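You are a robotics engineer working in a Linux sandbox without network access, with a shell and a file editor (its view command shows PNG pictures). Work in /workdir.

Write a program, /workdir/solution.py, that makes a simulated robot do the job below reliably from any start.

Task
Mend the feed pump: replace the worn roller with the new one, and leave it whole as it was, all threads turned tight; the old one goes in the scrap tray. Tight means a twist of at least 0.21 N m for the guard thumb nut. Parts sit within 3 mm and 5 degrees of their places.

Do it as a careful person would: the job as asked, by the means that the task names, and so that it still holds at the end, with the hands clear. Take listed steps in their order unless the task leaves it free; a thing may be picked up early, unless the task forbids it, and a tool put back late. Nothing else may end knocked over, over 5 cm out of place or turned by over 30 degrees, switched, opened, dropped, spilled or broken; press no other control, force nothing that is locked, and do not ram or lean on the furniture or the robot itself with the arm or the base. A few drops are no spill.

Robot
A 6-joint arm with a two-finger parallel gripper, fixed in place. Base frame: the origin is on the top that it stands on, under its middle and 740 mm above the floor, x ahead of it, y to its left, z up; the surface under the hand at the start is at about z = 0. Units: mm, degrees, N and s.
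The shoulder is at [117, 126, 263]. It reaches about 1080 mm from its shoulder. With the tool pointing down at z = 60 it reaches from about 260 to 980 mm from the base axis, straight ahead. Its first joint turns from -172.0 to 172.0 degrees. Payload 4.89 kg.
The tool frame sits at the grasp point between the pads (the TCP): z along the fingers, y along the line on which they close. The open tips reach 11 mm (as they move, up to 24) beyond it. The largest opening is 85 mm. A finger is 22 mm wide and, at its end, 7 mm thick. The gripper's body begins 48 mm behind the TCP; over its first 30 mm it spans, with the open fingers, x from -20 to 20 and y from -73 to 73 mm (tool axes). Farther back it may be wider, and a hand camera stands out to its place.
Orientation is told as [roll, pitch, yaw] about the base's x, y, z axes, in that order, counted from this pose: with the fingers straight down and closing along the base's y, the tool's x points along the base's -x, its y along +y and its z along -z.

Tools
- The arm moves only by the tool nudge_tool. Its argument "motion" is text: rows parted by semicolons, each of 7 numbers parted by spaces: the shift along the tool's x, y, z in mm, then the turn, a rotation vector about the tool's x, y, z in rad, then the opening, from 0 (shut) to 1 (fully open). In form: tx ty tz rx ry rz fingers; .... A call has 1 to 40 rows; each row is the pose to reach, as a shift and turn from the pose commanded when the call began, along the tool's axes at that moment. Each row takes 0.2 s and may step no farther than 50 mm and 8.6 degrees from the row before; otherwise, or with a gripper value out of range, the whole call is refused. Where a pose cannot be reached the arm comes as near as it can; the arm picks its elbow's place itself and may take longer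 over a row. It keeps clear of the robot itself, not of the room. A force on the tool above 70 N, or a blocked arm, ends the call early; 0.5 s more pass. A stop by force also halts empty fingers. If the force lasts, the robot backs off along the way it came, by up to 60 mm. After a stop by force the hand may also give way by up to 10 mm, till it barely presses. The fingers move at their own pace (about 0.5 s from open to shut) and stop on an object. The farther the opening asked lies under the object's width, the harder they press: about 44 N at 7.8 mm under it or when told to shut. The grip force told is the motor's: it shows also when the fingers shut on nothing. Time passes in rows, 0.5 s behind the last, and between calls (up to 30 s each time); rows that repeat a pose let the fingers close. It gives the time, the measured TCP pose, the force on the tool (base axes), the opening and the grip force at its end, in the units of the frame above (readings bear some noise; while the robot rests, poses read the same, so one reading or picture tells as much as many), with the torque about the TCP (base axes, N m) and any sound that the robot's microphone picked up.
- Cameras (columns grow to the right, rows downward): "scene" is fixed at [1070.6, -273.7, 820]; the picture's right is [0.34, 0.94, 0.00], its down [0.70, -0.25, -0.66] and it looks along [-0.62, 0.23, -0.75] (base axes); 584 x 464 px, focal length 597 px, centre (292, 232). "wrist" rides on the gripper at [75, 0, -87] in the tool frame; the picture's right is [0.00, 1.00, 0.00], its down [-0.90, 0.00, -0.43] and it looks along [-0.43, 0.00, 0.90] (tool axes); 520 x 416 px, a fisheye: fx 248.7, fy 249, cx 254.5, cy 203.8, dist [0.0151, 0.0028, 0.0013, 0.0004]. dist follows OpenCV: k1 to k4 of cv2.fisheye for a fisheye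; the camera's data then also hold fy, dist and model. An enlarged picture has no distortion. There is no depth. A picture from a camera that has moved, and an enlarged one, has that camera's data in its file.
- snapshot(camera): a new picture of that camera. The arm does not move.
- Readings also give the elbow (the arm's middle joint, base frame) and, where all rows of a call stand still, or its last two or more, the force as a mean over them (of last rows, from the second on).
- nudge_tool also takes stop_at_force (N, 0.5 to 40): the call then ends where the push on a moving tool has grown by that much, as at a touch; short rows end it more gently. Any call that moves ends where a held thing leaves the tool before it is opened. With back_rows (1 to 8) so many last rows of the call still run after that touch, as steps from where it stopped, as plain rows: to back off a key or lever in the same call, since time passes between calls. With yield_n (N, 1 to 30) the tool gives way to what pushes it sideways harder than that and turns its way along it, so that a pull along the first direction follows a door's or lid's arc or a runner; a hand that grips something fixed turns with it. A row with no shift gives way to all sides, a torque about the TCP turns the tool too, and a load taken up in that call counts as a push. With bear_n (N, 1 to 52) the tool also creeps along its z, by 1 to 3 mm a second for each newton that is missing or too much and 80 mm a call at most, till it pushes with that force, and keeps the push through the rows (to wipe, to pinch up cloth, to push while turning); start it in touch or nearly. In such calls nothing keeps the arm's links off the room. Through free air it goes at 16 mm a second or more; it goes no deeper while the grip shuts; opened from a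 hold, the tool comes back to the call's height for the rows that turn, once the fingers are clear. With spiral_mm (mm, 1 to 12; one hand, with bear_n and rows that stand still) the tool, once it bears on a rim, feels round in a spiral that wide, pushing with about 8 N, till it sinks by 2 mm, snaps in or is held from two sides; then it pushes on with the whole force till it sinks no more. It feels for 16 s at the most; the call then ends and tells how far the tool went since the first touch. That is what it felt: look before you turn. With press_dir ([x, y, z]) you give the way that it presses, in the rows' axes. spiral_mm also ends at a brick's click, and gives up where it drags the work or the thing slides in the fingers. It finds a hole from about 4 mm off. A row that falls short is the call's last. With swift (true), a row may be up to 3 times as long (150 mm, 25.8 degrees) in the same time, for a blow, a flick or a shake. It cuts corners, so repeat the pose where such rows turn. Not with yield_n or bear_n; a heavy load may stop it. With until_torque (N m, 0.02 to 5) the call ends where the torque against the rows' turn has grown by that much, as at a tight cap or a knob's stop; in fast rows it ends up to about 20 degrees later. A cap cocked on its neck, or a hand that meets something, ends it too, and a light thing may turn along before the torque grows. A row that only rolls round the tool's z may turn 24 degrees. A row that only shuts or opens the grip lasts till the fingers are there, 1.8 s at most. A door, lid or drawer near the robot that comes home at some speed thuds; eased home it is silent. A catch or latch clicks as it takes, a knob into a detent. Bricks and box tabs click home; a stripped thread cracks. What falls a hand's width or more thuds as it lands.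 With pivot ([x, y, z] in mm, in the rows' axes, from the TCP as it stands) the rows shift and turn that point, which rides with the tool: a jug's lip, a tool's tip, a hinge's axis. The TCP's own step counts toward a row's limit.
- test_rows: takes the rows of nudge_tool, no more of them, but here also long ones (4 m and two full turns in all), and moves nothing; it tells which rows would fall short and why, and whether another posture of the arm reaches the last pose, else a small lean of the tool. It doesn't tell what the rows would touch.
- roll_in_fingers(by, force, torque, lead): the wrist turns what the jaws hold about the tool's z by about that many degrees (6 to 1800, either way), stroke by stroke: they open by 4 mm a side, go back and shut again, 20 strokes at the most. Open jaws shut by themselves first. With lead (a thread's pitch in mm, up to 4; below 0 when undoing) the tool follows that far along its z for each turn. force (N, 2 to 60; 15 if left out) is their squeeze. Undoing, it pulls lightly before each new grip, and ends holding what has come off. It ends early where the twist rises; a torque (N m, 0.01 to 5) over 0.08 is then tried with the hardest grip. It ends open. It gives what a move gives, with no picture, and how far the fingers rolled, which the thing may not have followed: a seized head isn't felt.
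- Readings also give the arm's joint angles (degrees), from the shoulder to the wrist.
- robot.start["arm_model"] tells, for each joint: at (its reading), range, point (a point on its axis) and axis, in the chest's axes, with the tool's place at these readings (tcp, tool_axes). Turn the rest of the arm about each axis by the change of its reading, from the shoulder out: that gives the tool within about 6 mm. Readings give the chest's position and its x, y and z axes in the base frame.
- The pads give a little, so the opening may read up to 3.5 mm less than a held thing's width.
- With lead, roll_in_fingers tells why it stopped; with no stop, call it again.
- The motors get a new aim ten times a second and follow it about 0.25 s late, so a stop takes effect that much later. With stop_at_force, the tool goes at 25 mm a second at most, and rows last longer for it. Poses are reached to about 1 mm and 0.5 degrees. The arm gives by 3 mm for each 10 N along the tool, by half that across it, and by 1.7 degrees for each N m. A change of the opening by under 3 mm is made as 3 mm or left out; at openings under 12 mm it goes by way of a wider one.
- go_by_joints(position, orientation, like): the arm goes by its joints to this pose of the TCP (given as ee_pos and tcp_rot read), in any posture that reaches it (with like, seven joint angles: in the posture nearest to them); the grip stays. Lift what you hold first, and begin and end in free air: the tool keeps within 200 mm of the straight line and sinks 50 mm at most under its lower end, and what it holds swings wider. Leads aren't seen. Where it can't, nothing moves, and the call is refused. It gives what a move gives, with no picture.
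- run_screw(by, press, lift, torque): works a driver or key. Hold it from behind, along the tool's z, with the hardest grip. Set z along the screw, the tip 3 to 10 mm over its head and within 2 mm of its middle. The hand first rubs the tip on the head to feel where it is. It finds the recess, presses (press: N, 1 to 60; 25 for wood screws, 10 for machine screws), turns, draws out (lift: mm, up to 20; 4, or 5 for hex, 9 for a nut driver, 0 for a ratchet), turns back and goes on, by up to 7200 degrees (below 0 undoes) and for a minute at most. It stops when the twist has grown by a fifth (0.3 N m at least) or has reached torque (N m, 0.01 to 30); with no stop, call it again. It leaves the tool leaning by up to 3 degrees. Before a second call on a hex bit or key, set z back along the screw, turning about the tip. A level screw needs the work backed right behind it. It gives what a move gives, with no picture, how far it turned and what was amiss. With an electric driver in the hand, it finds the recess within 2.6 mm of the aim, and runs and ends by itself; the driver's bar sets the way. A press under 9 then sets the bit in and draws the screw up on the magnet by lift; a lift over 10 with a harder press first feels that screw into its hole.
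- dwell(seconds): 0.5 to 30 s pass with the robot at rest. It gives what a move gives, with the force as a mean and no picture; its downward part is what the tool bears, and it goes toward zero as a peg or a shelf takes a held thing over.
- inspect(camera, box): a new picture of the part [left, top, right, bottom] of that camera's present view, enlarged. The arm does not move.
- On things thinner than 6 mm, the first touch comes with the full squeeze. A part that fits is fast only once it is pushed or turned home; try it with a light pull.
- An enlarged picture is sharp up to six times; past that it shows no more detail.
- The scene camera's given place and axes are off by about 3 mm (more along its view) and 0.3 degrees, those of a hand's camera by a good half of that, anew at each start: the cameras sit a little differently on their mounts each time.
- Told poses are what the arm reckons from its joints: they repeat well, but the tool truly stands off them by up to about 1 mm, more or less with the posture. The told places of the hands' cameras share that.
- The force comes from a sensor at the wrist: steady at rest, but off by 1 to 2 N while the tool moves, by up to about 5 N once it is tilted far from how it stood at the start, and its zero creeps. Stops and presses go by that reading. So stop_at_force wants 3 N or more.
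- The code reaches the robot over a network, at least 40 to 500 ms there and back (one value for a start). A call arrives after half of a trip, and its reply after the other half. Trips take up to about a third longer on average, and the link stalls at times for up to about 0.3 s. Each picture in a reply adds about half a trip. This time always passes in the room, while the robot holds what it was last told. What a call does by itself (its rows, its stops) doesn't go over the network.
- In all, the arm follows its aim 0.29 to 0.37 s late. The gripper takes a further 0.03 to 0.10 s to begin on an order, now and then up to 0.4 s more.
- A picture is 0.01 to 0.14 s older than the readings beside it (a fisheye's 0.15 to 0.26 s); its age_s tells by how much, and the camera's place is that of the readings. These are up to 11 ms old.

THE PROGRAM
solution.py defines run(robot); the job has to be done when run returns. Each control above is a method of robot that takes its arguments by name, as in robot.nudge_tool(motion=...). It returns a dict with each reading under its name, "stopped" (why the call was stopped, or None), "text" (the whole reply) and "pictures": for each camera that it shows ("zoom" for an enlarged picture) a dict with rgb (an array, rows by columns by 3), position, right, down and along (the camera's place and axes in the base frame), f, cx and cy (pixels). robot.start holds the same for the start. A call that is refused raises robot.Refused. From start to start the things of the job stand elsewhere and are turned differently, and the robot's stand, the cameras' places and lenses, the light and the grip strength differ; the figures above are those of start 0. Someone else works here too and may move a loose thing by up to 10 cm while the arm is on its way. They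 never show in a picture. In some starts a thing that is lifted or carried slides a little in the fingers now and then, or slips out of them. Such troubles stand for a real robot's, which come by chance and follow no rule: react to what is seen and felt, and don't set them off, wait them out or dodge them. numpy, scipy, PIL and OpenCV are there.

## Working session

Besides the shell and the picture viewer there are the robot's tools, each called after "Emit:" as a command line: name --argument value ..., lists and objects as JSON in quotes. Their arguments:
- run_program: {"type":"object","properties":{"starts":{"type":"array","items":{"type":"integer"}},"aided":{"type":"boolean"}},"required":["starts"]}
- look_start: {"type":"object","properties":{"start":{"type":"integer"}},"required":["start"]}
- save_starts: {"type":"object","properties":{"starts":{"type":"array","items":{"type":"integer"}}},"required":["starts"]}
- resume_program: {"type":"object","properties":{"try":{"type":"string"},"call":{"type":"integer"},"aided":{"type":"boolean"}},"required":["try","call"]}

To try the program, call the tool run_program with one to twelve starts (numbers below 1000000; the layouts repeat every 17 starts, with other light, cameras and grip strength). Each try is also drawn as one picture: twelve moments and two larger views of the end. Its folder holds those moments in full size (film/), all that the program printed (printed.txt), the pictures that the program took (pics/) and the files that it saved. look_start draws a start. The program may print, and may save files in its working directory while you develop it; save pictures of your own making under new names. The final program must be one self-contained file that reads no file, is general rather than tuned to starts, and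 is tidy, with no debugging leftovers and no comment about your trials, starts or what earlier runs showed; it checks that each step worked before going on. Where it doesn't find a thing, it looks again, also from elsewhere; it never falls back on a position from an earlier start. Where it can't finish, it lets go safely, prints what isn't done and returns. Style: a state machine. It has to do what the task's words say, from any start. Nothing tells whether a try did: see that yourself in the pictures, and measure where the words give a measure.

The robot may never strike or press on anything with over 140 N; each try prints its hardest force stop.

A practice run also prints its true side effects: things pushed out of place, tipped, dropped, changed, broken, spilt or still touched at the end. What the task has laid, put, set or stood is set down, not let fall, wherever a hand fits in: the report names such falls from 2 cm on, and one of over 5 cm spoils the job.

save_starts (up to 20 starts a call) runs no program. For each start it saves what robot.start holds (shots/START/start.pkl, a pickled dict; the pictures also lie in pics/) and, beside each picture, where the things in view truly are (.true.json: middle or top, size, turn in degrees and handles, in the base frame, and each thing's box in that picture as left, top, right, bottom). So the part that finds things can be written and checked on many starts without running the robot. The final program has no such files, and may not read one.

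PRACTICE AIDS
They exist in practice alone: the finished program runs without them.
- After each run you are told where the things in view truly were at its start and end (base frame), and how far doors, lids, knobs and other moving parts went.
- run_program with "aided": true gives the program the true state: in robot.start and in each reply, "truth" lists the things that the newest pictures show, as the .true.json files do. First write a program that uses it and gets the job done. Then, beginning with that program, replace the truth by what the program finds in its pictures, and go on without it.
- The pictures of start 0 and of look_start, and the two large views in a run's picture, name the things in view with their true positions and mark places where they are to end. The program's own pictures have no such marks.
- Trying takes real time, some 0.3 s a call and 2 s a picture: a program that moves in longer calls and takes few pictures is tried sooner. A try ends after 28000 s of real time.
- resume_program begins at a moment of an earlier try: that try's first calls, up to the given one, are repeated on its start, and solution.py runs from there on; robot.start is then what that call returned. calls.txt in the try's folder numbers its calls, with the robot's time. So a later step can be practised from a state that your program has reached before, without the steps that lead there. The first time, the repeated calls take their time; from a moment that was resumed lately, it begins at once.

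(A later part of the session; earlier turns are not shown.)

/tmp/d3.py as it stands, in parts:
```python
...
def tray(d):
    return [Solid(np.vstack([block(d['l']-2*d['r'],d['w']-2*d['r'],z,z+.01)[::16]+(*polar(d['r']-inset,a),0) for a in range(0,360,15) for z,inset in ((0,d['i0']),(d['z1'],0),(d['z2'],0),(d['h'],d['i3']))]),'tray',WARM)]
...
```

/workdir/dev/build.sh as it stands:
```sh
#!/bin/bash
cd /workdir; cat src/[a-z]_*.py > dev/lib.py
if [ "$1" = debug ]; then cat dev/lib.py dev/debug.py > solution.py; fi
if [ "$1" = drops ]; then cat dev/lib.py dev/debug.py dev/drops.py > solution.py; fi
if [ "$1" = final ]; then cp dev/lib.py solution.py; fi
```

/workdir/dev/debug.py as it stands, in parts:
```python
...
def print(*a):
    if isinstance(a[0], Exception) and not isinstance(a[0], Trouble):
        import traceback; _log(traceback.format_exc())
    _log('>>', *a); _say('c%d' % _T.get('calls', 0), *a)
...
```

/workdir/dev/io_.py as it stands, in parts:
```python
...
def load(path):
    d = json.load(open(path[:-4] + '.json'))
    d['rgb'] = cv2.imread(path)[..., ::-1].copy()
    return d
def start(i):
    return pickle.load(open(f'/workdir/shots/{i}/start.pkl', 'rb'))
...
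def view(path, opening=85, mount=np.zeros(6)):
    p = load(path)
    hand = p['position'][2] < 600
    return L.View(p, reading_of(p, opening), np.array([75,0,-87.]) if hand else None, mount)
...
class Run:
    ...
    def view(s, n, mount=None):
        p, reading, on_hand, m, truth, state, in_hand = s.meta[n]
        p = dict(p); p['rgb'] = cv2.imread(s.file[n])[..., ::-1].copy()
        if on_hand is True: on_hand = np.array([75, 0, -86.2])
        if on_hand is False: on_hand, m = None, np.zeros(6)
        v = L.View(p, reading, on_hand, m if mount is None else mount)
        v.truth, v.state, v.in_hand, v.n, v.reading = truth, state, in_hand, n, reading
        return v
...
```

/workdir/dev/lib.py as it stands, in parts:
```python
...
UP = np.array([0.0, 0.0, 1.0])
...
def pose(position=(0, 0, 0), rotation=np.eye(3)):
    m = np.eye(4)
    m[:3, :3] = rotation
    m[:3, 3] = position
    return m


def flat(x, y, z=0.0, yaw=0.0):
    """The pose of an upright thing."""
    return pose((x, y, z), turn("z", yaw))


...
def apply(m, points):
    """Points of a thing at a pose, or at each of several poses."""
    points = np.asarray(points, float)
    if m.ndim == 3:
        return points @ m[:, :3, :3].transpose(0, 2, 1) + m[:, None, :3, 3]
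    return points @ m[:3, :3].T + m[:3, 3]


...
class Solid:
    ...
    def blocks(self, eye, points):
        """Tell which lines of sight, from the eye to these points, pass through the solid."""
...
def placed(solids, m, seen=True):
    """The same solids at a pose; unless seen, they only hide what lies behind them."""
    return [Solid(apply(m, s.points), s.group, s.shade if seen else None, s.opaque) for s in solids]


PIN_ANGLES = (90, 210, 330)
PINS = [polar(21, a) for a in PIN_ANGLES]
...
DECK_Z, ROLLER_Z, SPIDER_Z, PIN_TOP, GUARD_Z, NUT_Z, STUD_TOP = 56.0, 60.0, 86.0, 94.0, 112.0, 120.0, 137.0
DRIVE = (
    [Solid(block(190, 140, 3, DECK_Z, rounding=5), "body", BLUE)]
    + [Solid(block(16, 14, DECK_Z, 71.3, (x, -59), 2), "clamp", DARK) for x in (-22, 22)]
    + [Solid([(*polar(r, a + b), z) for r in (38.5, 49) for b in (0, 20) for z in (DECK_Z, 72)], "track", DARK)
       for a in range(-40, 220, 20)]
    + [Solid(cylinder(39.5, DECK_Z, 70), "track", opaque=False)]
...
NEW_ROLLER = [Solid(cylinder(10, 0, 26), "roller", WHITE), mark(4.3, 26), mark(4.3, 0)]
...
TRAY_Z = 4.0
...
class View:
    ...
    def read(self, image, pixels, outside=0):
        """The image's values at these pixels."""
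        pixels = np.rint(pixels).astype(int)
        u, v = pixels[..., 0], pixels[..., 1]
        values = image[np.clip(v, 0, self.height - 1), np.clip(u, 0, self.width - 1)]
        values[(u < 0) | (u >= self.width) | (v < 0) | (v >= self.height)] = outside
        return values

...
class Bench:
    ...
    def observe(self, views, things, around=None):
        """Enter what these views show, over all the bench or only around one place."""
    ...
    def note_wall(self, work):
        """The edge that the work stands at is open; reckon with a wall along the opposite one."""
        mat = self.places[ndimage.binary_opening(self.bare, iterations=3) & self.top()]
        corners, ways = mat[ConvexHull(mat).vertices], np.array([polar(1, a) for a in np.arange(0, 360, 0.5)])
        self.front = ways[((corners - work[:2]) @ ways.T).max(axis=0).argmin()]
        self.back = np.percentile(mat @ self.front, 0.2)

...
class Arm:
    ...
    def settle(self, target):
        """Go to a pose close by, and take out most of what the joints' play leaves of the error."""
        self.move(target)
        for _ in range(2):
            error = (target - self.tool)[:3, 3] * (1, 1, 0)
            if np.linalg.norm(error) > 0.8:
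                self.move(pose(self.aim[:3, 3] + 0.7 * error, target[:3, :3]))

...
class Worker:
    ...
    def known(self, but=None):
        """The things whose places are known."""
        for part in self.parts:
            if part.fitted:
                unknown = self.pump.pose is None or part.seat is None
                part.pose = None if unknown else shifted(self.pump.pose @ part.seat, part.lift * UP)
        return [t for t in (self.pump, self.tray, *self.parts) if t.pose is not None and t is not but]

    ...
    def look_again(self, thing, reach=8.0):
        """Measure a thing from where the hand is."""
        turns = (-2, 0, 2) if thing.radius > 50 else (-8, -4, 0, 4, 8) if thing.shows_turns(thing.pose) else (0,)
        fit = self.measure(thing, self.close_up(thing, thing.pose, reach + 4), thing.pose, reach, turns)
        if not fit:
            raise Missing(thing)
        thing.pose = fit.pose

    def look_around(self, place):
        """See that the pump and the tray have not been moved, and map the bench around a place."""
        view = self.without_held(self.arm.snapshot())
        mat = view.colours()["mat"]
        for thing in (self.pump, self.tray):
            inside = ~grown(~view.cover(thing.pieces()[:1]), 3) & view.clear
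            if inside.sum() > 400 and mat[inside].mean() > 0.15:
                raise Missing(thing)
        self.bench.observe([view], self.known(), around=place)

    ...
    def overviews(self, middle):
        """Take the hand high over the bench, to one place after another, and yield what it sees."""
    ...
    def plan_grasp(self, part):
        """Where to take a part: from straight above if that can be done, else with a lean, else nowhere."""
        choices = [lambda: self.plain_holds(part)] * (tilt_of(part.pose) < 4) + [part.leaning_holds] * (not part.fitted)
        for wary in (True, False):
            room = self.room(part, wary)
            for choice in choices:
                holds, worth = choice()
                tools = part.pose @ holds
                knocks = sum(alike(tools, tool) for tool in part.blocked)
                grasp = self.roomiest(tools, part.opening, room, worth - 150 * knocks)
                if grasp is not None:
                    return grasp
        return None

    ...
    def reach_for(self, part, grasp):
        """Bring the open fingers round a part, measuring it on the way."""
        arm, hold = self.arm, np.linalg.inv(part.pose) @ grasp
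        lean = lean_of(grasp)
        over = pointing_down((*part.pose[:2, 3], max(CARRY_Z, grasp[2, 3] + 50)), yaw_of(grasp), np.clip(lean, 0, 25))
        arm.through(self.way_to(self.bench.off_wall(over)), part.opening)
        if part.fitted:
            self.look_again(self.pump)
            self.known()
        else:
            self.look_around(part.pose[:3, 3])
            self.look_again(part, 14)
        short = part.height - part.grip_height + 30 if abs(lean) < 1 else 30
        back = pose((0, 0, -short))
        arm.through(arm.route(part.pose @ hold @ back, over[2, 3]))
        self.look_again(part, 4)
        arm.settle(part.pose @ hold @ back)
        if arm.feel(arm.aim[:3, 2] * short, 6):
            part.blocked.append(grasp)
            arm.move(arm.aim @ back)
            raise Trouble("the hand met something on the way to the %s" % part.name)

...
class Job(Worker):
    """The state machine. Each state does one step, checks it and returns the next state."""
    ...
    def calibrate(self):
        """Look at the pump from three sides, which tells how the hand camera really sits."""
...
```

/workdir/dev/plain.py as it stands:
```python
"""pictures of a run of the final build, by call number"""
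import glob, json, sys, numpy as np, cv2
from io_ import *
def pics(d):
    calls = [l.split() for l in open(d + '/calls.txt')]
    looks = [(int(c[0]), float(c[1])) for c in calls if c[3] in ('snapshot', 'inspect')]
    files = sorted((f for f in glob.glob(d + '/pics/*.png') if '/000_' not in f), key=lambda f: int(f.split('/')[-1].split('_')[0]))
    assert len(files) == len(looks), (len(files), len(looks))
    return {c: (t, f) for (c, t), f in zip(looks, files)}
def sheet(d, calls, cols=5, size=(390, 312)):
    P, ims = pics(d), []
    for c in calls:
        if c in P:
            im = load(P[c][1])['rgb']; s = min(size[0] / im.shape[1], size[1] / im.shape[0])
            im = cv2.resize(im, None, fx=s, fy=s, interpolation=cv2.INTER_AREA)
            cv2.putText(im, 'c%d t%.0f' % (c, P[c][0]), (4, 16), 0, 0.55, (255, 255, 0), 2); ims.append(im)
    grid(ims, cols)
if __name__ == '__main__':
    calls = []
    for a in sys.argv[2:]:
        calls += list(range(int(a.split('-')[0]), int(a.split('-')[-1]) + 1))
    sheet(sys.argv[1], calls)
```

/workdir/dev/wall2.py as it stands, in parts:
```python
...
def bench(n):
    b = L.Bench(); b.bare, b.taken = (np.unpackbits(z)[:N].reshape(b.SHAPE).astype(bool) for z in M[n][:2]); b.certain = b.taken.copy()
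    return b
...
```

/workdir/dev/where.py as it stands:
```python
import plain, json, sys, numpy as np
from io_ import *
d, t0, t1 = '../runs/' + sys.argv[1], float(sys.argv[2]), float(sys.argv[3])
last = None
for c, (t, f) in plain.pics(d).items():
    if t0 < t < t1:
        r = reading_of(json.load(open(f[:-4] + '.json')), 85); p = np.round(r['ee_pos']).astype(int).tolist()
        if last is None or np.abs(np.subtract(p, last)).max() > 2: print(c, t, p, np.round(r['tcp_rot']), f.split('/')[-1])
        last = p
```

View /tmp/d.png

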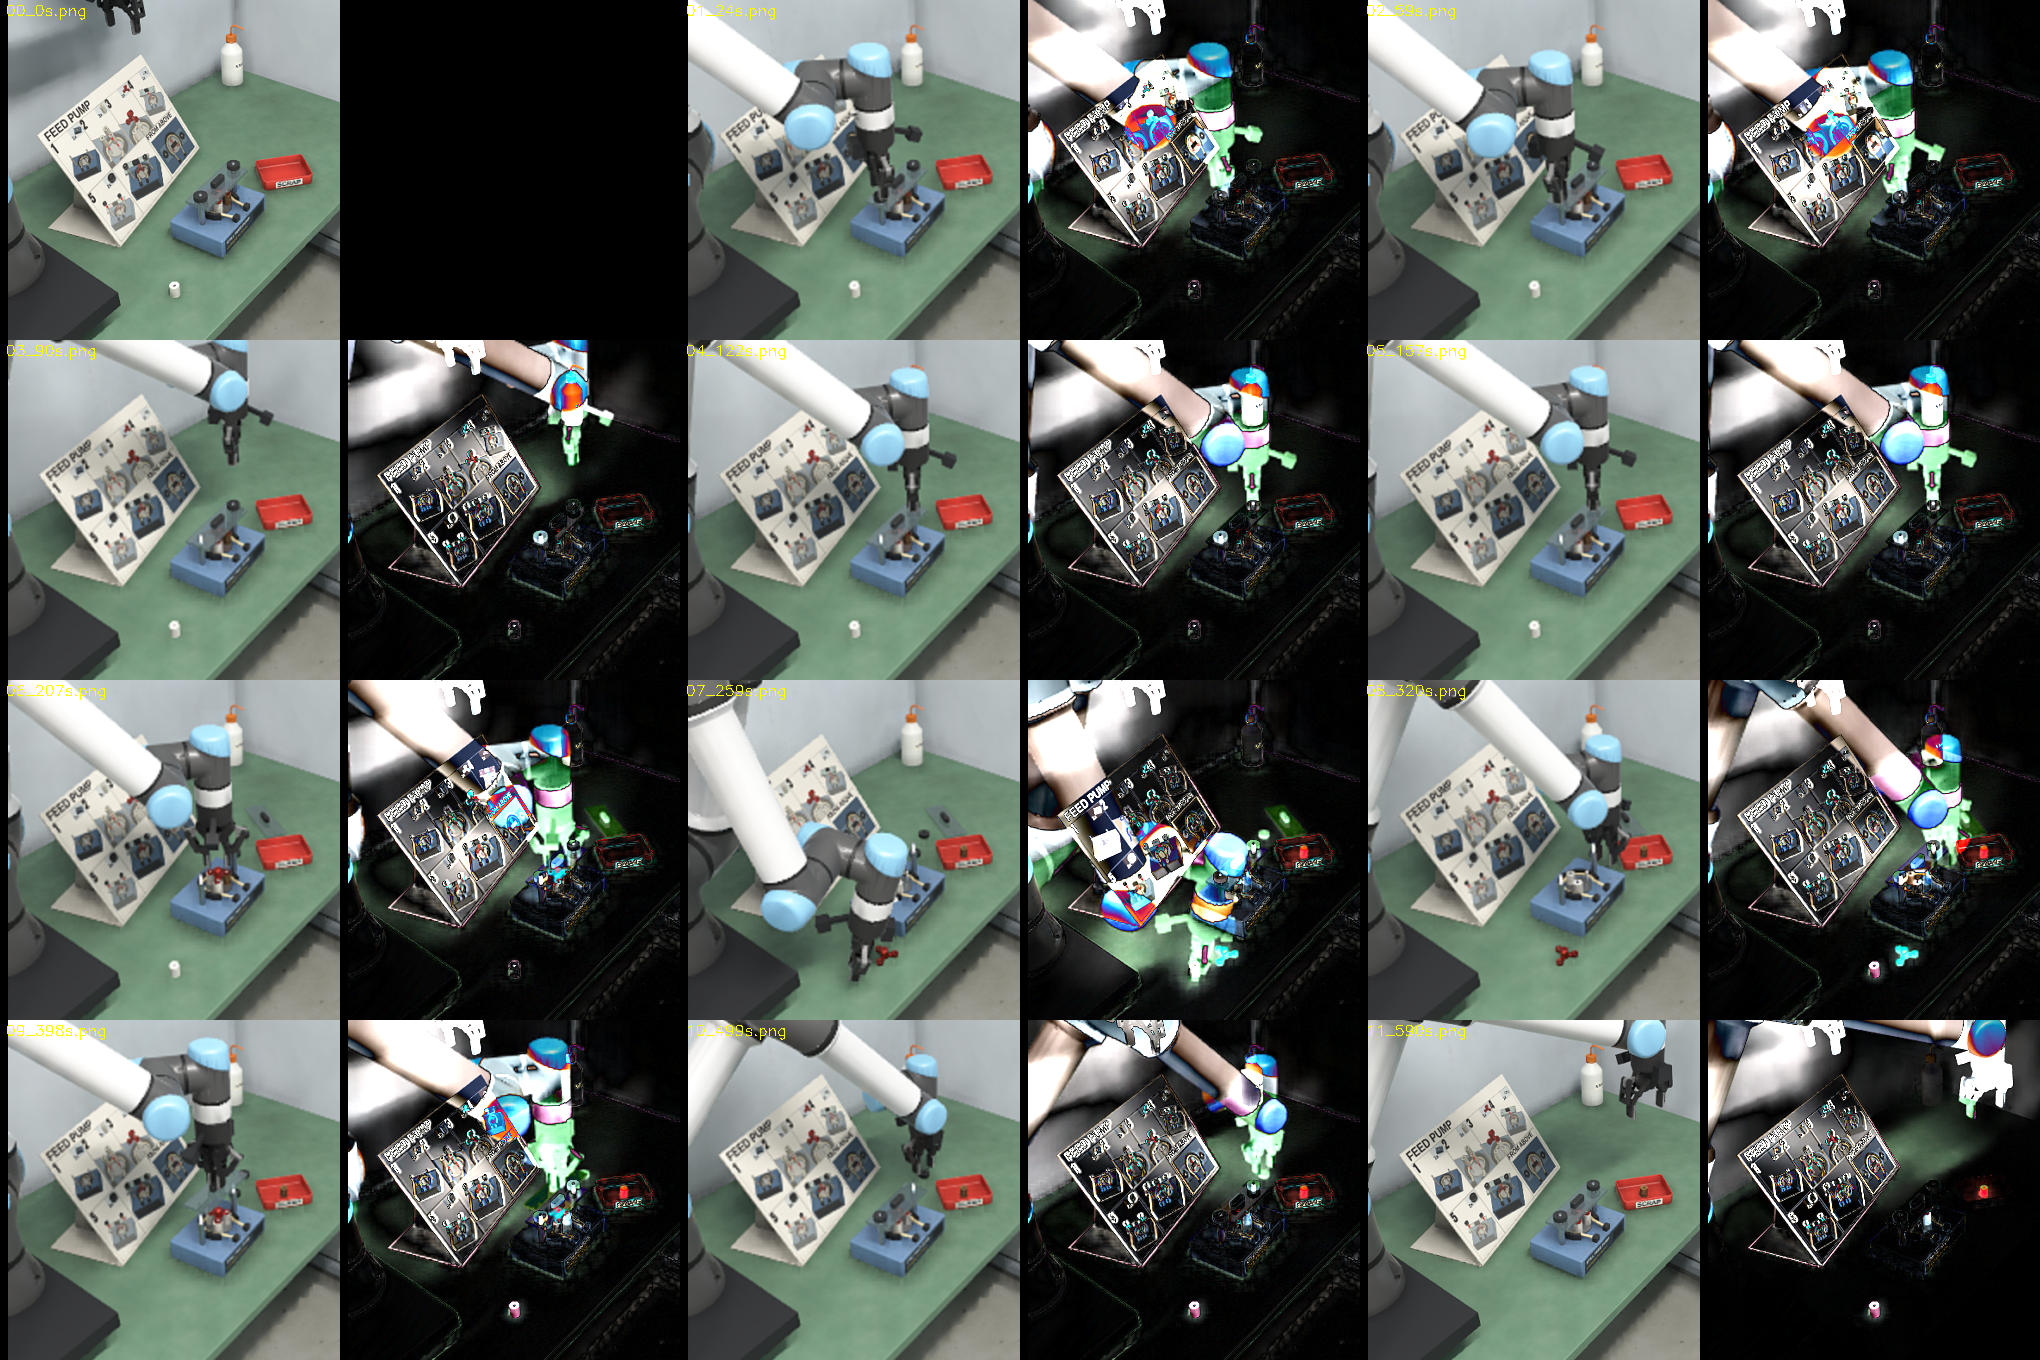

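```bash
cd /workdir/dev; head -22 ../runs/050_start3120/calls.txt; python3 where.py 050_start3120 -1 32; ls ../shots | tr '\n' ' '; python3 - <<'E'
import json,glob
for s in range(0,200):
    if s%17==3120%17:
        for f in glob.glob('../shots/%d/pics/*scene.true.json'%s):
            t=json.load(open(f)); print(s, [x for x in (t if isinstance(t,list) else t.get('things',t)) if 'leaf' in str(x)])
E
```

```text
1 1.2 s test_rows
2 3.9 s nudge_tool
3 4.0 s snapshot
4 4.2 s inspect
5 6.8 s inspect
6 7.2 s inspect
7 7.4 s test_rows
8 9.4 s nudge_tool
9 9.4 s snapshot
10 9.5 s test_rows
11 11.9 s nudge_tool
12 11.9 s snapshot
13 14.2 s nudge_tool
14 14.3 s inspect
15 16.8 s nudge_tool
16 16.8 s inspect
17 19.1 s nudge_tool
18 19.1 s inspect
19 21.2 s nudge_tool
20 21.2 s inspect
21 23.1 s nudge_tool
22 23.1 s inspect
3 4.0 [459, -123, 379] [  0.   0. -19.] 003_wrist.png
9 9.4 [329, -290, 379] [  0.   0. -19.] 010_wrist.png
12 11.9 [640, -247, 379] [  0.   0. -19.] 014_wrist.png
14 14.3 [482, -166, 249] [  0.   0. -19.] 016_zoom.png
16 16.8 [483, -166, 199] [  -0.    0. -108.] 018_zoom.png
20 21.2 [419, -175, 195] [  0.  -0. 152.] 023_zoom.png
22 23.1 [419, -175, 165] [  0.  -0. 152.] 025_zoom.png
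0 1 10 11 12 13 14 15 16 2 3 3076 3085 3110 4 4000 4001 4002 4003 4004 4005 4006 4007 4008 4009 4010 4011 4012 4013 4014 4015 4016 4017 4018 4019 4020 4021 4022 4023 4024 4025 4026 4027 4028 4029 4030 4031 4032 4033 4034 4035 4036 4037 4038 4039 4040 4041 4042 4043 4044 4045 4046 4047 4048 4049 4050 4051 4052 4053 4054 4055 4056 4057 4058 4059 5 6 7 8 9 9 [{'name': 'feed pump leaflet', 'centre': [465.0, 113.0, 133.0], 'size': [420.0, 193.0, 265.0], 'yaw': 17.0, 'tilt': 0, 'foot_top_z': [0.0, 265.0], 'box': [278, 22, 514, 278]}]
```

```bash
cd /workdir; cat > solution.py <<'E'
def run(robot):
    print({k: robot.start.get(k) for k in ("ee_pos", "tcp_rot", "joint angles", "elbow")})
E
```

```text
(no output)
```

Emit:
resume_program --try "050_start3120" --call 2

```text
start 3120: the program ran to its end; ended at 4 s after 0 calls; force stops 0; side effects: none; picture: runs/052_start3120/film.png
truly, at the start (base frame, mm): feed pump drive middle [484.0, -169.0, 69.0], turned 7.0 degrees; roller middle [481.0, -148.0, 73.0], turned 7.0 degrees; roller middle [467.0, -181.0, 73.0], turned 7.0 degrees; roller middle [270.0, -231.0, 13.0], turned -55.0 degrees; rotor spider middle [483.0, -163.0, 97.0], turned 7.0 degrees; rotor guard middle [484.0, -169.0, 125.0], turned 7.0 degrees; guard thumb nut middle [419.0, -177.0, 128.0], turned 7.0 degrees; guard thumb nut middle [550.0, -160.0, 128.0], turned 7.0 degrees; worn roller middle [503.0, -177.0, 73.0], turned 7.0 degrees; scrap tray inside top [729.0, -180.0, 4.0], turned -39.0 degrees; feed pump leaflet middle [465.0, 113.0, 133.0], turned 17.0 degrees
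truly, at the end (base frame, mm): feed pump drive middle [484.0, -169.0, 69.0], turned 7.0 degrees; roller middle [481.0, -148.0, 73.0], turned 7.0 degrees; roller middle [467.0, -181.0, 73.0], turned 7.0 degrees; roller middle [270.0, -231.0, 13.0], turned -55.0 degrees; rotor spider middle [483.0, -163.0, 97.0], turned 7.0 degrees; rotor guard middle [484.0, -169.0, 125.0], turned 7.0 degrees; guard thumb nut middle [419.0, -177.0, 128.0], turned 7.0 degrees; guard thumb nut middle [550.0, -160.0, 128.0], turned 7.0 degrees; worn roller middle [503.0, -177.0, 73.0], turned 7.0 degrees; scrap tray inside top [729.0, -180.0, 4.0], turned -39.0 degrees; feed pump leaflet middle [465.0, 113.0, 133.0], turned 17.0 degrees
{'ee_pos': [459.0, -124.6, 379.8], 'tcp_rot': [0.1, 0.0, -18.8], 'joint angles': [-36.1, -12.5, 0.0, 110.7, 98.1, 89.9, -17.3], 'elbow': [-10.0, 59.8, 677.9]}
```

Emit:
resume_program --try "050_start3120" --call 8

```text
start 3120: the program ran to its end; ended at 9 s after 0 calls; force stops 0; side effects: none; picture: runs/053_start3120/film.png
truly, at the start (base frame, mm): feed pump drive middle [484.0, -169.0, 69.0], turned 7.0 degrees; roller middle [481.0, -148.0, 73.0], turned 7.0 degrees; roller middle [467.0, -181.0, 73.0], turned 7.0 degrees; roller middle [270.0, -231.0, 13.0], turned -55.0 degrees; rotor spider middle [483.0, -163.0, 97.0], turned 7.0 degrees; rotor guard middle [484.0, -169.0, 125.0], turned 7.0 degrees; guard thumb nut middle [419.0, -177.0, 128.0], turned 7.0 degrees; guard thumb nut middle [550.0, -160.0, 128.0], turned 7.0 degrees; worn roller middle [503.0, -177.0, 73.0], turned 7.0 degrees; scrap tray inside top [729.0, -180.0, 4.0], turned -39.0 degrees; feed pump leaflet middle [465.0, 113.0,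 133.0], turned 17.0 degrees
truly, at the end (base frame, mm): feed pump drive middle [484.0, -169.0, 69.0], turned 7.0 degrees; roller middle [481.0, -148.0, 73.0], turned 7.0 degrees; roller middle [467.0, -181.0, 73.0], turned 7.0 degrees; roller middle [270.0, -231.0, 13.0], turned -55.0 degrees; rotor spider middle [483.0, -163.0, 97.0], turned 7.0 degrees; rotor guard middle [484.0, -169.0, 125.0], turned 7.0 degrees; guard thumb nut middle [419.0, -177.0, 128.0], turned 7.0 degrees; guard thumb nut middle [550.0, -160.0, 128.0], turned 7.0 degrees; worn roller middle [503.0, -177.0, 73.0], turned 7.0 degrees; scrap tray inside top [729.0, -180.0, 4.0], turned -39.0 degrees
{'ee_pos': [328.2, -291.4, 379.9], 'tcp_rot': [0.2, 0.0, -18.8], 'joint angles': [-67.2, -15.8, 0.0, 113.1, 97.2, 89.9, -48.4], 'elbow': [22.0, 108.8, 671.9]}
```

Emit:
resume_program --try "050_start3120" --call 15

```text
start 3120: the program ran to its end; ended at 17 s after 0 calls; force stops 0; side effects: none; picture: runs/054_start3120/film.png
truly, at the start (base frame, mm): feed pump drive middle [484.0, -169.0, 69.0], turned 7.0 degrees; roller middle [481.0, -148.0, 73.0], turned 7.0 degrees; roller middle [467.0, -181.0, 73.0], turned 7.0 degrees; roller middle [270.0, -231.0, 13.0], turned -55.0 degrees; rotor spider middle [483.0, -163.0, 97.0], turned 7.0 degrees; rotor guard middle [484.0, -169.0, 125.0], turned 7.0 degrees; guard thumb nut middle [419.0, -177.0, 128.0], turned 7.0 degrees; guard thumb nut middle [550.0, -160.0, 128.0], turned 7.0 degrees; worn roller middle [503.0, -177.0, 73.0], turned 7.0 degrees; scrap tray inside top [729.0, -180.0, 4.0], turned -39.0 degrees; feed pump leaflet middle [465.0, 113.0, 133.0], turned 17.0 degrees
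truly, at the end (base frame, mm): feed pump drive middle [484.0, -169.0, 69.0], turned 7.0 degrees; roller middle [481.0, -148.0, 73.0], turned 7.0 degrees; roller middle [467.0, -181.0, 73.0], turned 7.0 degrees; roller middle [270.0, -231.0, 13.0], turned -55.0 degrees; rotor spider middle [483.0, -163.0, 97.0], turned 7.0 degrees; rotor guard middle [484.0, -169.0, 125.0], turned 7.0 degrees; guard thumb nut middle [419.0, -177.0, 128.0], turned 7.0 degrees; guard thumb nut middle [550.0, -160.0, 128.0], turned 7.0 degrees; worn roller middle [503.0, -177.0, 73.0], turned 7.0 degrees; scrap tray inside top [729.0, -180.0, 4.0], turned -39.0 degrees; feed pump leaflet middle [469.0, 112.0, 133.0], turned 18.0 degrees; scrap tray middle [729.0, -180.0, 15.0], turned -39.0 degrees
{'ee_pos': [482.0, -167.4, 199.8], 'tcp_rot': [-0.2, 0.1, -108.5], 'joint angles': [-38.8, 3.8, 0.0, 124.8, 128.4, 90.0, 69.7], 'elbow': [86.0, -12.2, 686.9]}
```

```bash
cd /workdir/dev; PYTHONPATH=.:$PYTHONPATH python3 - <<'E'
from sub import *
import inspect
print(inspect.getsource(sub))
f='../src/f_worker.py'
s=open(f).read()
def rep(a,b):
    global s
    assert s.count(a)==1,a
    s=s.replace(a,b)
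rep('''    def look_around(self, place):
''','''    def behind_pump(self, part):
        """Tell whether the pump's body hides much of a loose part from the hand camera."""
        back = np.linalg.inv(self.pump.pose)
        eye, points = apply(back @ self.arm.tool, self.arm.socket), apply(back @ part.pose, part.points)
        return not part.fitted and DRIVE[0].blocks(eye, points + 3 * UP).mean() > 0.15

    def look_around(self, place):
''')
rep('''        self.look_again(part, 4)
        arm.settle(part.pose @ hold @ back)
''','''        if not self.behind_pump(part):
            self.look_again(part, 4)
        arm.settle(part.pose @ hold @ back)
''')
rep('''        for wary in (True, False):
            room = self.room(part, wary)
''','''        for wary, cost_of_knock in ((True, 1000), (False, 1000), (False, 150))[:2 + bool(part.blocked)]:
            room = self.room(part, wary)
''')
rep('worth - 150 * knocks)','worth - cost_of_knock * knocks)')
open(f,'w').write(s)
E
cd /workdir; dev/build.sh; grep -n "LEANS =" src/*; cat dev/debug.py; cd dev; python3 - <<'E'
import plain, json, numpy as np
from io_ import *
import lib
from lib import *
P=plain.pics('../runs/050_start3130')
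for c in (151,170,172,190,192):
    v=view(P[c][1],34)
    pump=flat(570,-153,0,50); 
    back=np.linalg.inv(pump)
    pts=apply(back@flat(*((702,-56) if c==151 else (625,-34))),NEW_ROLLER[0].points)
    print(c, DRIVE[0].blocks(apply(back,v.eye),pts+3*UP).mean())
E
```

```text
def sub(path, a, b):
    path = '/workdir/src/' + path if '/' not in path else path
    s = open(path).read(); assert s.count(a) == 1, (path, a, s.count(a)); open(path, 'w').write(s.replace(a, b))

src/d_things.py:3:LEANS = (-34.0, 62.0)  # how far the tool can lean near the bench: camera down, camera up


# ======== dev instrumentation
import time as _time, os as _os, pickle as _pickle, sys as _sys
_N = [0]
_LOG = open('log.txt', 'w')
_say = print
def _log(*a):
    _say(*a, file=_LOG, flush=True)
def print(*a):
    if isinstance(a[0], Exception) and not isinstance(a[0], Trouble):
        import traceback; _log(traceback.format_exc())
    _log('>>', *a); _say('c%d' % _T.get('calls', 0), *a)
np.set_printoptions(suppress=True)
_T = {}
_plain_run = run
def _draw(v, solids, m, name):
    im = v.rgb.astype(np.uint8).copy()
    im[~v.clear] = im[~v.clear] * 0.8 + np.array([30, 0, 30])
    o = Outline(v, solids, m)
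    if len(o.points):
        off, st = o.nearest_edges(3)
        for p, d, s in zip(o.pixels, off, st):
            cv2.circle(im, tuple(np.rint(p).astype(int).tolist()), 1, (0, 255, 0) if abs(d) < 1.2 and s > .025 else (255, 0, 0), -1)
    cv2.imwrite(name, im[..., ::-1], [cv2.IMWRITE_JPEG_QUALITY, 80])
_fit_init = Fit.__init__
def _fit(self, views, solids, m, *a, **k):
    _fit_init(self, views, solids, m, *a, **k)
    _N[0] += 1
    _log('      fit#%d %s pic%d match %.2f seen %.2f p %s yaw %.1f tilt %.1f moved %s' % (_N[0], solids[0].group, getattr(views[0], 'n', -1), self.match, self.seen, self.pose[:3, 3].round(1), yaw_of(self.pose), tilt_of(self.pose), (self.pose - m)[:3, 3].round(1)), ('mount %s %s' % (self.mount[:3].round(2), np.degrees(self.mount[3:]).round(2))) if k.get('mount') is not None else '')
    if _T.get('draw', True) and self.match > 0.3:
        _draw(views[0], solids, self.pose, 'fit_%03d.jpg' % _N[0])
Fit.__init__ = _fit
_view_init = View.__init__
def _view(self, picture, reading, on_hand=None, mount=np.zeros(6)):
    _view_init(self, picture, reading, on_hand, mount)
    self.n = _T.get('calls', 0)
    _T.setdefault('views', {})[self.n] = ({k: v for k, v in picture.items() if k != 'rgb'}, {k: reading[k] for k in ('ee_pos', 'tcp_rot', 'gripper_width')}, on_hand, mount, _T.get('truth'), _T.get('state'), None if _T.get('job') is None else _T['job'].in_hand)
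View.__init__ = _view
class _Spy:
    def __init__(s, robot):
        s._r = robot; s.start = robot.start; s.Refused = robot.Refused
    def __getattr__(s, name):
        f = getattr(s._r, name)
        def call(**k):
            r = f(**k)
            _T['calls'] = _T.get('calls', 0) + 1
            if r.get('truth'): _T['truth'] = r['truth']
            if name not in ('snapshot', 'inspect', 'test_rows'):
                extra = [l for l in r['text'].split('\n') if l.split(':')[0] not in ('clock', 'ee_pos', 'tcp_rot', 'contact_force', 'ft_torque', 'gripper_width', 'grip_force', 'joint angles', 'elbow', 'chest position', 'chest axes', 'mean force', "joints allow a turn about the tool's z of")]
                _log('    c%d t%.0f n%d %s p%s r%s F%s Tz %.2f w%.1f j6 %.0f %s' % (_T['calls'], r['clock'], k.get('motion', '').count(';') + 1, {a: b for a, b in k.items() if a != 'motion'} or '', r['ee_pos'], r['tcp_rot'], r['contact_force'], r['ft_torque'][2], r['gripper_width'], r['joint angles'][-1], ' | '.join(extra).replace("the commanded pose now lies on the row's line, as far along as the tool got", 'LINE').replace('the force on the tool changed by as much as was asked', 'FORCE')))
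            elif r.get('truth'):
                now = sorted((t['name'][-9:], t['centre'], t['yaw'], t['tilt']) for t in r['truth'] if 'centre' in t)
                seen = _T.setdefault('seen', set())
                new = [t for t in now if str(t) not in seen]
                seen.update(str(t) for t in now)
                if new: _log('      truth', ' '.join('%s%s/%d/%d' % (n, [int(v) for v in c], y, t) for n, c, y, t in new))
            return r
        return call
def _trace(name):
    f = getattr(Job, name)
    def g(self, *a, **k):
        _T['state'] = (name, self.part and self.part.name); _T['job'] = self
        _log('STATE', name, self.part and self.part.name, 'c%d' % _T.get('calls', 0), 'cpu %.0f' % _time.process_time())
        if not a:
            keep = self.arm.robot, self.arm.lens
            self.arm.robot = self.arm.lens = None
            _T.setdefault('saves', {}).setdefault(_T.get('calls', 0), (name, _freeze(self)))
            self.arm.robot, self.arm.lens = keep
        return f(self, *a, **k)
    g.__name__ = name
    setattr(Job, name, g)
def _freeze(job):
    things = {t.name: {k: v for k, v in vars(t).items() if k in ('pose', 'seat', 'fitted', 'first_hold', 'lift')} for t in [job.pump, job.tray, *job.parts]}
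    import copy
    return copy.deepcopy(dict(things=things, remove=[p.name for p in job.to_remove], fit=[p.name for p in job.to_fit], part=job.part and job.part.name, in_hand=job.in_hand, aim=job.arm.aim, opening=job.arm.opening, mount=job.arm.mount, bare=np.packbits(job.bench.bare), taken=np.packbits(job.bench.taken), certain=np.packbits(job.bench.certain), extra={k: v for k, v in vars(job).items() if k in ('axis', 'gripped')}))
for _n in ('survey', 'calibrate', 'unscrew', 'tell_worn', 'lift_off', 'park', 'scrap', 'fetch', 'slip_on', 'screw_on', 'finish', 'retrieve', 'tighten', 'check_seat', 'stand_up', 'inspect_work', 'regrip', 'find_again', 'give_up', 'locate', 'push_free', 'check_all'):
    if hasattr(Job, _n): _trace(_n)
MOST_VISITS = 5
def run(robot):
    try:
        _plain_run(_Spy(robot))
    except Exception:
        import traceback; _log(traceback.format_exc()); raise
    finally:
        _pickle.dump({k: _T.get(k) for k in ('views', 'saves')}, open('dbg.pkl', 'wb'))
151 0.0
170 0.0
172 0.5
190 0.0
192 0.5
```

Emit:
save_starts --starts '[3130,3120]'

```text
shots/3130: start.pkl, pics/000_scene.true.json, pics/000_wrist.true.json
shots/3120: start.pkl, pics/000_scene.true.json, pics/000_wrist.true.json
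```

Emit:
resume_program --try "050_start3130" --call 154

```text
start 3130: the program ran to its end; ended at 365 s after 0 calls; force stops 0; side effects: none; picture: runs/056_start3130/film.png
truly, at the start (base frame, mm): feed pump drive middle [570.0, -153.0, 69.0], turned 50.0 degrees; roller middle [554.0, -139.0, 73.0], turned 50.0 degrees; roller middle [567.0, -173.0, 73.0], turned 50.0 degrees; roller middle [326.0, -37.0, 13.0], turned 36.0 degrees; rotor spider middle [566.0, -149.0, 97.0], turned 50.0 degrees; rotor guard middle [570.0, -153.0, 125.0], turned 50.0 degrees; guard thumb nut middle [528.0, -203.0, 128.0], turned 50.0 degrees; guard thumb nut middle [612.0, -102.0, 128.0], turned 50.0 degrees; worn roller middle [590.0, -145.0, 73.0], turned 50.0 degrees; scrap tray inside top [793.0, -205.0, 4.0], turned -7.0 degrees; feed pump leaflet middle [512.0, 127.0, 133.0], turned 4.0 degrees
truly, at the end (base frame, mm): feed pump drive middle [570.0, -152.0, 69.0], turned 50.0 degrees; roller middle [554.0, -139.0, 73.0], turned 50.0 degrees; roller middle [566.0, -173.0, 73.0], turned 50.0 degrees; roller middle [623.0, -31.0, 13.0], turned 51.0 degrees; rotor spider middle [665.0, -239.0, 11.0], turned 165.0 degrees; rotor guard middle [834.0, -54.0, 13.0], turned -45.0 degrees; guard thumb nut middle [761.0, -90.0, 8.0], turned 152.0 degrees; guard thumb nut middle [426.0, -138.0, 8.0], turned -9.0 degrees; worn roller middle [794.0, -205.0, 17.0], turned 44.0 degrees; scrap tray inside top [793.0, -205.0, 4.0], turned -7.0 degrees; feed pump leaflet middle [512.0, 127.0, 133.0], turned 4.0 degrees; scrap tray middle [793.0, -205.0, 15.0], turned -7.0 degrees
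{'ee_pos': [663.2, -21.9, 380.0], 'tcp_rot': [-0.3, 0.1, -4.5], 'joint angles': [-14.8, 13.7, 0.0, 84.2, 97.8, 90.3, -10.3], 'elbow': [159.0, -19.0, 675.9]}
```

```bash
cd /workdir; cat > dev/stub3130.py <<'E'


# ======== from a resumed moment: the pump is open and the new roller has been moved beside it
MOST_VISITS = 6
def _resumed(robot):
    now = robot.start
    robot.start = _pickle.load(open('/workdir/shots/3130/start.pkl', 'rb'))
    job = Job(robot)
    job.arm.reading = now; job.arm.aim = job.arm.tool; job.arm.opening = job.arm.width
    job.pump.pose, job.tray.pose = flat(570, -152, 0, 50), flat(793, -205, 0, -7)
    job.worn.seat = job.new.seat = flat(*PINS[2], ROLLER_Z, PIN_ANGLES[2])
    job.pump.solids = DRIVE + [s for k in (0, 1) for s in placed(NEW_ROLLER[:1], flat(*PINS[k], ROLLER_Z))]
    for part, m in zip((*job.nuts, job.guard, job.spider, job.worn), (flat(426, -138), flat(761, -90), flat(834, -54, 0, -45), flat(668, -235, 0, 165), flat(794, -205, TRAY_Z))):
        part.fitted, part.pose = False, m
    job.to_remove, job.to_fit = [], [job.new]
    views = [job.scene]
    for view in job.overviews(job.pump.pose[:2, 3]):
        views.append(view)
        if len(views) > 3: break
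    job.bench.observe(views, job.known())
    job.bench.note_wall(job.pump.pose[:3, 3])
    job.calibrate()
    job.new.pose = flat(702, -56); job.sought = job.part = job.new
    job.guess = job.find_again
    job.run()
_plain_run = _resumed
E
dev/build.sh debug; cat dev/stub3130.py >> solution.py
```

```text
(no output)
```

Emit:
resume_program --try "050_start3130" --call 154

```text
start 3130: the program crashed; ended at 365 s after 1 calls; force stops 0; side effects: none; picture: runs/057_start3130/film.png
truly, at the start (base frame, mm): feed pump drive middle [570.0, -153.0, 69.0], turned 50.0 degrees; roller middle [554.0, -139.0, 73.0], turned 50.0 degrees; roller middle [567.0, -173.0, 73.0], turned 50.0 degrees; roller middle [326.0, -37.0, 13.0], turned 36.0 degrees; rotor spider middle [566.0, -149.0, 97.0], turned 50.0 degrees; rotor guard middle [570.0, -153.0, 125.0], turned 50.0 degrees; guard thumb nut middle [528.0, -203.0, 128.0], turned 50.0 degrees; guard thumb nut middle [612.0, -102.0, 128.0], turned 50.0 degrees; worn roller middle [590.0, -145.0, 73.0], turned 50.0 degrees; scrap tray inside top [793.0, -205.0, 4.0], turned -7.0 degrees; feed pump leaflet middle [512.0, 127.0, 133.0], turned 4.0 degrees
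truly, at the end (base frame, mm): feed pump drive middle [570.0, -152.0, 69.0], turned 50.0 degrees; roller middle [554.0, -139.0, 73.0], turned 50.0 degrees; roller middle [566.0, -173.0, 73.0], turned 50.0 degrees; roller middle [623.0, -31.0, 13.0], turned 51.0 degrees; rotor spider middle [665.0, -239.0, 11.0], turned 165.0 degrees; rotor guard middle [834.0, -54.0, 13.0], turned -45.0 degrees; guard thumb nut middle [761.0, -90.0, 8.0], turned 152.0 degrees; guard thumb nut middle [426.0, -138.0, 8.0], turned -9.0 degrees; worn roller middle [794.0, -205.0, 17.0], turned 44.0 degrees; scrap tray inside top [793.0, -205.0, 4.0], turned -7.0 degrees; feed pump leaflet middle [512.0, 127.0, 133.0], turned 4.0 degrees; scrap tray middle [793.0, -205.0, 15.0], turned -7.0 degrees
Traceback (most recent call last):
  File "solution.py", line 2029, in run
    _plain_run(_Spy(robot))
    ~~~~~~~~~~^^^^^^^^^^^^^
  File "solution.py", line 2050, in _resumed
    for view in job.overviews(job.pump.pose[:2, 3]):
                ~~~~~~~~~~~~~^^^^^^^^^^^^^^^^^^^^^^
  File "solution.py", line 1302, in overviews
    if arm.reaches(way):
       ~~~~~~~~~~~^^^^^
  File "solution.py", line 977, in reaches
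    return "fall short" not in self.robot.test_rows(motion=self.motion(rows))["text"]
                               ~~~~~~~~~~~~~~~~~~~~^^^^^^^^^^^^^^^^^^^^^^^^^^
  File "solution.py", line 1993, in call
    r = f(**k)
Refused: 1.00235 is not a number from 0 to 1
```

```bash
cd /workdir; sed -i 's/job.arm.opening = job.arm.width/job.arm.opening = min(job.arm.width, 85)/' dev/stub3130.py; dev/build.sh debug; cat dev/stub3130.py >> solution.py
```

```text
(no output)
```

Emit:
resume_program --try "050_start3130" --call 154

```text
start 3130: the program ran to its end; ended at 514 s after 73 calls; force stops 0; side effects: none; picture: runs/058_start3130/film.png
truly, at the start (base frame, mm): feed pump drive middle [570.0, -153.0, 69.0], turned 50.0 degrees; roller middle [554.0, -139.0, 73.0], turned 50.0 degrees; roller middle [567.0, -173.0, 73.0], turned 50.0 degrees; roller middle [326.0, -37.0, 13.0], turned 36.0 degrees; rotor spider middle [566.0, -149.0, 97.0], turned 50.0 degrees; rotor guard middle [570.0, -153.0, 125.0], turned 50.0 degrees; guard thumb nut middle [528.0, -203.0, 128.0], turned 50.0 degrees; guard thumb nut middle [612.0, -102.0, 128.0], turned 50.0 degrees; worn roller middle [590.0, -145.0, 73.0], turned 50.0 degrees; scrap tray inside top [793.0, -205.0, 4.0], turned -7.0 degrees; feed pump leaflet middle [512.0, 127.0, 133.0], turned 4.0 degrees
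truly, at the end (base frame, mm): feed pump drive middle [570.0, -152.0, 69.0], turned 50.0 degrees; roller middle [554.0, -139.0, 73.0], turned 50.0 degrees; roller middle [566.0, -173.0, 73.0], turned 50.0 degrees; roller middle [609.0, -27.0, 13.0], turned 51.0 degrees; rotor spider middle [665.0, -239.0, 11.0], turned 165.0 degrees; rotor guard middle [834.0, -54.0, 13.0], turned -45.0 degrees; guard thumb nut middle [761.0, -90.0, 8.0], turned 152.0 degrees; guard thumb nut middle [426.0, -138.0, 8.0], turned -9.0 degrees; worn roller middle [794.0, -205.0, 17.0], turned 44.0 degrees; scrap tray inside top [793.0, -205.0, 4.0], turned -7.0 degrees; feed pump leaflet middle [512.0, 127.0, 133.0], turned 4.0 degrees; scrap tray middle [793.0, -205.0, 15.0], turned -7.0 degrees
c72 the fingers cannot get at the new roller
c72 the fingers cannot get at the new roller
c72 the fingers cannot get at the new roller
c72 the fingers cannot get at the new roller
c73 NOT DONE: the new roller is not fitted
```

```bash
cd /workdir; grep -v "fit#" runs/058_start3130/log.txt | cut -c1-220; cat dev/park.py | head -40
```

```text
    c2 t367 n5  p[539.5, -112.2, 379.3] r[0.4, 0.0, -14.8] F[0.5, 0.5, -0.3] Tz -0.01 w85.2 j6 -14 
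    c5 t371 n6  p[420.4, -287.6, 378.3] r[0.4, 0.0, -14.8] F[0.2, -0.3, -0.2] Tz 0.01 w85.2 j6 -41 
    c8 t375 n8  p[727.3, -224.2, 379.7] r[0.3, 0.1, -14.8] F[1.4, -0.2, -0.4] Tz 0.01 w85.2 j6 -15 
STATE calibrate None c9 cpu 1
    c10 t378 n6  p[570.3, -150.8, 250.0] r[0.3, 0.0, -11.4] F[0.9, -0.3, -1.1] Tz 0.02 w85.2 j6 -20 
    c12 t382 n8  p[570.9, -151.2, 199.9] r[0.1, 0.2, -101.2] F[1.4, 0.1, 0.0] Tz 0.01 w85.2 j6 70 
    c14 t386 n7  p[570.9, -151.1, 200.0] r[-0.1, 0.1, 168.8] F[0.5, 0.0, -0.1] Tz 0.00 w85.2 j6 160 
STATE find_again new roller c15 cpu 2
    c17 t392 n17  p[666.4, -23.5, 380.1] r[0.2, 0.2, -4.4] F[0.5, 0.1, -0.1] Tz 0.01 w85.2 j6 -11 
    c26 t407 n3  p[623.8, -32.7, 300.2] r[0.6, -0.2, 2.9] F[0.7, 0.7, -0.8] Tz 0.01 w85.2 j6 -20 
    c28 t410 n7  p[624.0, -32.8, 300.3] r[-0.1, -0.1, -87.2] F[0.8, 0.3, -0.5] Tz 0.01 w85.2 j6 70 
    c30 t414 n7  p[624.0, -32.8, 300.0] r[0.0, 0.1, -177.1] F[0.9, 0.4, -0.1] Tz 0.00 w85.2 j6 160 
STATE fetch new roller c31 cpu 13
STATE push_free new roller c31 cpu 14
    c33 t426 n19  p[652.9, -38.4, 71.2] r[-0.1, 19.9, -15.2] F[1.9, 0.6, 0.5] Tz 0.06 w11.6 j6 -1 
    c34 t429 n8 {'stop_at_force': 5} p[653.3, -38.5, 31.4] r[-0.1, 19.8, -15.2] F[2.9, -0.2, -0.1] Tz 0.04 w11.6 j6 -1 
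    c35 t431 n4 {'stop_at_force': 8} p[636.0, -34.5, 31.5] r[-0.1, 19.8, -15.2] F[1.6, 0.7, -0.8] Tz 0.05 w11.6 j6 -1 
    c36 t433 n2  p[635.9, -33.8, 71.6] r[-0.1, 19.8, -15.2] F[1.7, 0.2, -0.4] Tz 0.05 w11.6 j6 -1 
STATE find_again new roller c36 cpu 15
    c38 t437 n12  p[566.6, 5.9, 379.8] r[-0.1, -0.1, -2.3] F[0.6, -0.1, -0.8] Tz -0.02 w84.8 j6 -12 
    c47 t451 n5  p[612.0, -28.4, 300.5] r[0.0, 0.1, 3.0] F[0.4, 0.7, -0.2] Tz 0.01 w84.8 j6 -20 
    c49 t454 n7  p[612.0, -28.3, 300.6] r[-0.2, 0.1, -86.8] F[0.1, 0.3, -0.5] Tz 0.00 w84.8 j6 70 
    c51 t458 n7  p[612.0, -28.5, 300.5] r[0.0, 0.0, -177.1] F[0.7, 0.1, 0.2] Tz 0.01 w84.8 j6 160 
STATE fetch new roller c52 cpu 25
STATE push_free new roller c52 cpu 26
    c54 t470 n21  p[641.8, -27.6, 70.5] r[0.0, 39.8, -14.9] F[3.2, 1.2, 0.0] Tz 0.19 w12.4 j6 -1 
    c55 t473 n8 {'stop_at_force': 5} p[642.2, -27.6, 39.4] r[0.0, 39.8, -14.9] F[2.7, 1.7, -0.4] Tz 0.22 w12.4 j6 -1 stopped in row 8: FORCE; LINE
    c56 t474 n2  p[641.9, -27.8, 79.3] r[0.0, 39.7, -14.9] F[2.8, 1.0, -0.6] Tz 0.14 w12.4 j6 -1 
STATE find_again new roller c56 cpu 27
    c58 t479 n15  p[572.6, 6.2, 380.2] r[-0.2, -0.2, -2.5] F[0.9, 0.7, -0.8] Tz -0.01 w85.2 j6 -12 
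    c67 t494 n5  p[610.8, -26.8, 299.8] r[-0.1, 0.1, 2.8] F[0.8, 0.3, -0.9] Tz 0.01 w85.2 j6 -20 
    c69 t498 n7  p[610.7, -26.7, 299.7] r[0.0, 0.0, -86.9] F[0.8, -0.3, -0.3] Tz 0.01 w85.2 j6 70 
    c71 t501 n7  p[610.9, -26.9, 299.7] r[0.0, -0.1, -177.0] F[-0.2, 0.1, -0.5] Tz 0.00 w85.2 j6 160 
STATE fetch new roller c72 cpu 38
STATE push_free new roller c72 cpu 39
>> the fingers cannot get at the new roller
STATE fetch new roller c72 cpu 40
STATE push_free new roller c72 cpu 41
>> the fingers cannot get at the new roller
STATE fetch new roller c72 cpu 42
STATE push_free new roller c72 cpu 43
>> the fingers cannot get at the new roller
STATE fetch new roller c72 cpu 43
STATE push_free new roller c72 cpu 44
>> the fingers cannot get at the new roller
STATE give_up new roller c72 cpu 45
    c73 t514 n2  p[610.9, -26.9, 299.7] r[0.0, -0.1, -176.9] F[-0.4, 0.2, -0.2] Tz 0.01 w85.2 j6 160 
>> NOT DONE: the new roller is not fitted
import sys, inspect, textwrap, numpy as np, pickle
from io_ import *
import lib as L
runs = ['013_start0','013_start1','014_start2','013_start3','014_start4','013_start5','014_start6','014_start7','014_start8','014_start9','014_start10','014_start11','015_start29','015_start30','015_start31','015_start32','015_start33']
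src = textwrap.dedent(inspect.getsource(L.Worker.plan_parking))
def variant(text):
    ns = dict(vars(L)); exec(text, ns); return ns['plan_parking']
old = "np.minimum(edge, 90) / 5"
assert old in src
V = {'now': variant(src)}
for cap, div in ((160, 5), (200, 8)):
    V['%d/%d' % (cap, div)] = variant(src.replace(old, "np.minimum(edge, %d) / %d" % (cap, div)))
class R_:
    def __init__(s, d): s.dbg = pickle.load(open(d + '/dbg.pkl', 'rb'))
ims = []
for r in runs:
    R = R_('../runs/' + r); n = int(r.split('start')[1]) % 17
    call = next(c for c, (name, z) in sorted(R.dbg['saves'].items()) if z['in_hand'] is not None and z['part'] == 'thumb nut 1')
    print('layout', n)
    for name, f in V.items():
        job = thaw(R, call, n); out = []
        for part in [*job.nuts, job.guard, job.spider]:
            job.known(); seat = job.pump.pose @ part.seat
            hold = part.plain_holds()[0]; job.arm.aim = L.shifted(seat @ hold, 20 * L.UP)
            part.fitted, part.pose, job.part, job.in_hand = False, None, part, np.linalg.inv(hold)
            tool = f(job, part); m = tool @ job.in_hand
            e = L.Bench.distance(~job.bench.top())[L.Bench.cells(m[:3, 3])]
            room = job.room(but=part)
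            free = room.beside(L.apply(tool, L.hand_rim(part.opening)))
            out.append('e%3d f%3d w%3d t%3d p%3d' % (e, free, job.arm.wrist_room(room, tool), job.bench.from_tall(m[:3, 3]), L.apart(m, job.pump.pose)))
            part.pose = L.at_height(m, 0); job.in_hand = None
        print('  %-6s' % name, ' | '.join(out))
        if name in ('now', '160/5'):
            im = benchmap(job)[40:380, 20:320].copy(); cv2.putText(im, '%d %s' % (n, name), (4, 16), 0, 0.55, (255, 255, 255), 1); ims.append(im)
grid(ims, 8, scale=0.8)
```

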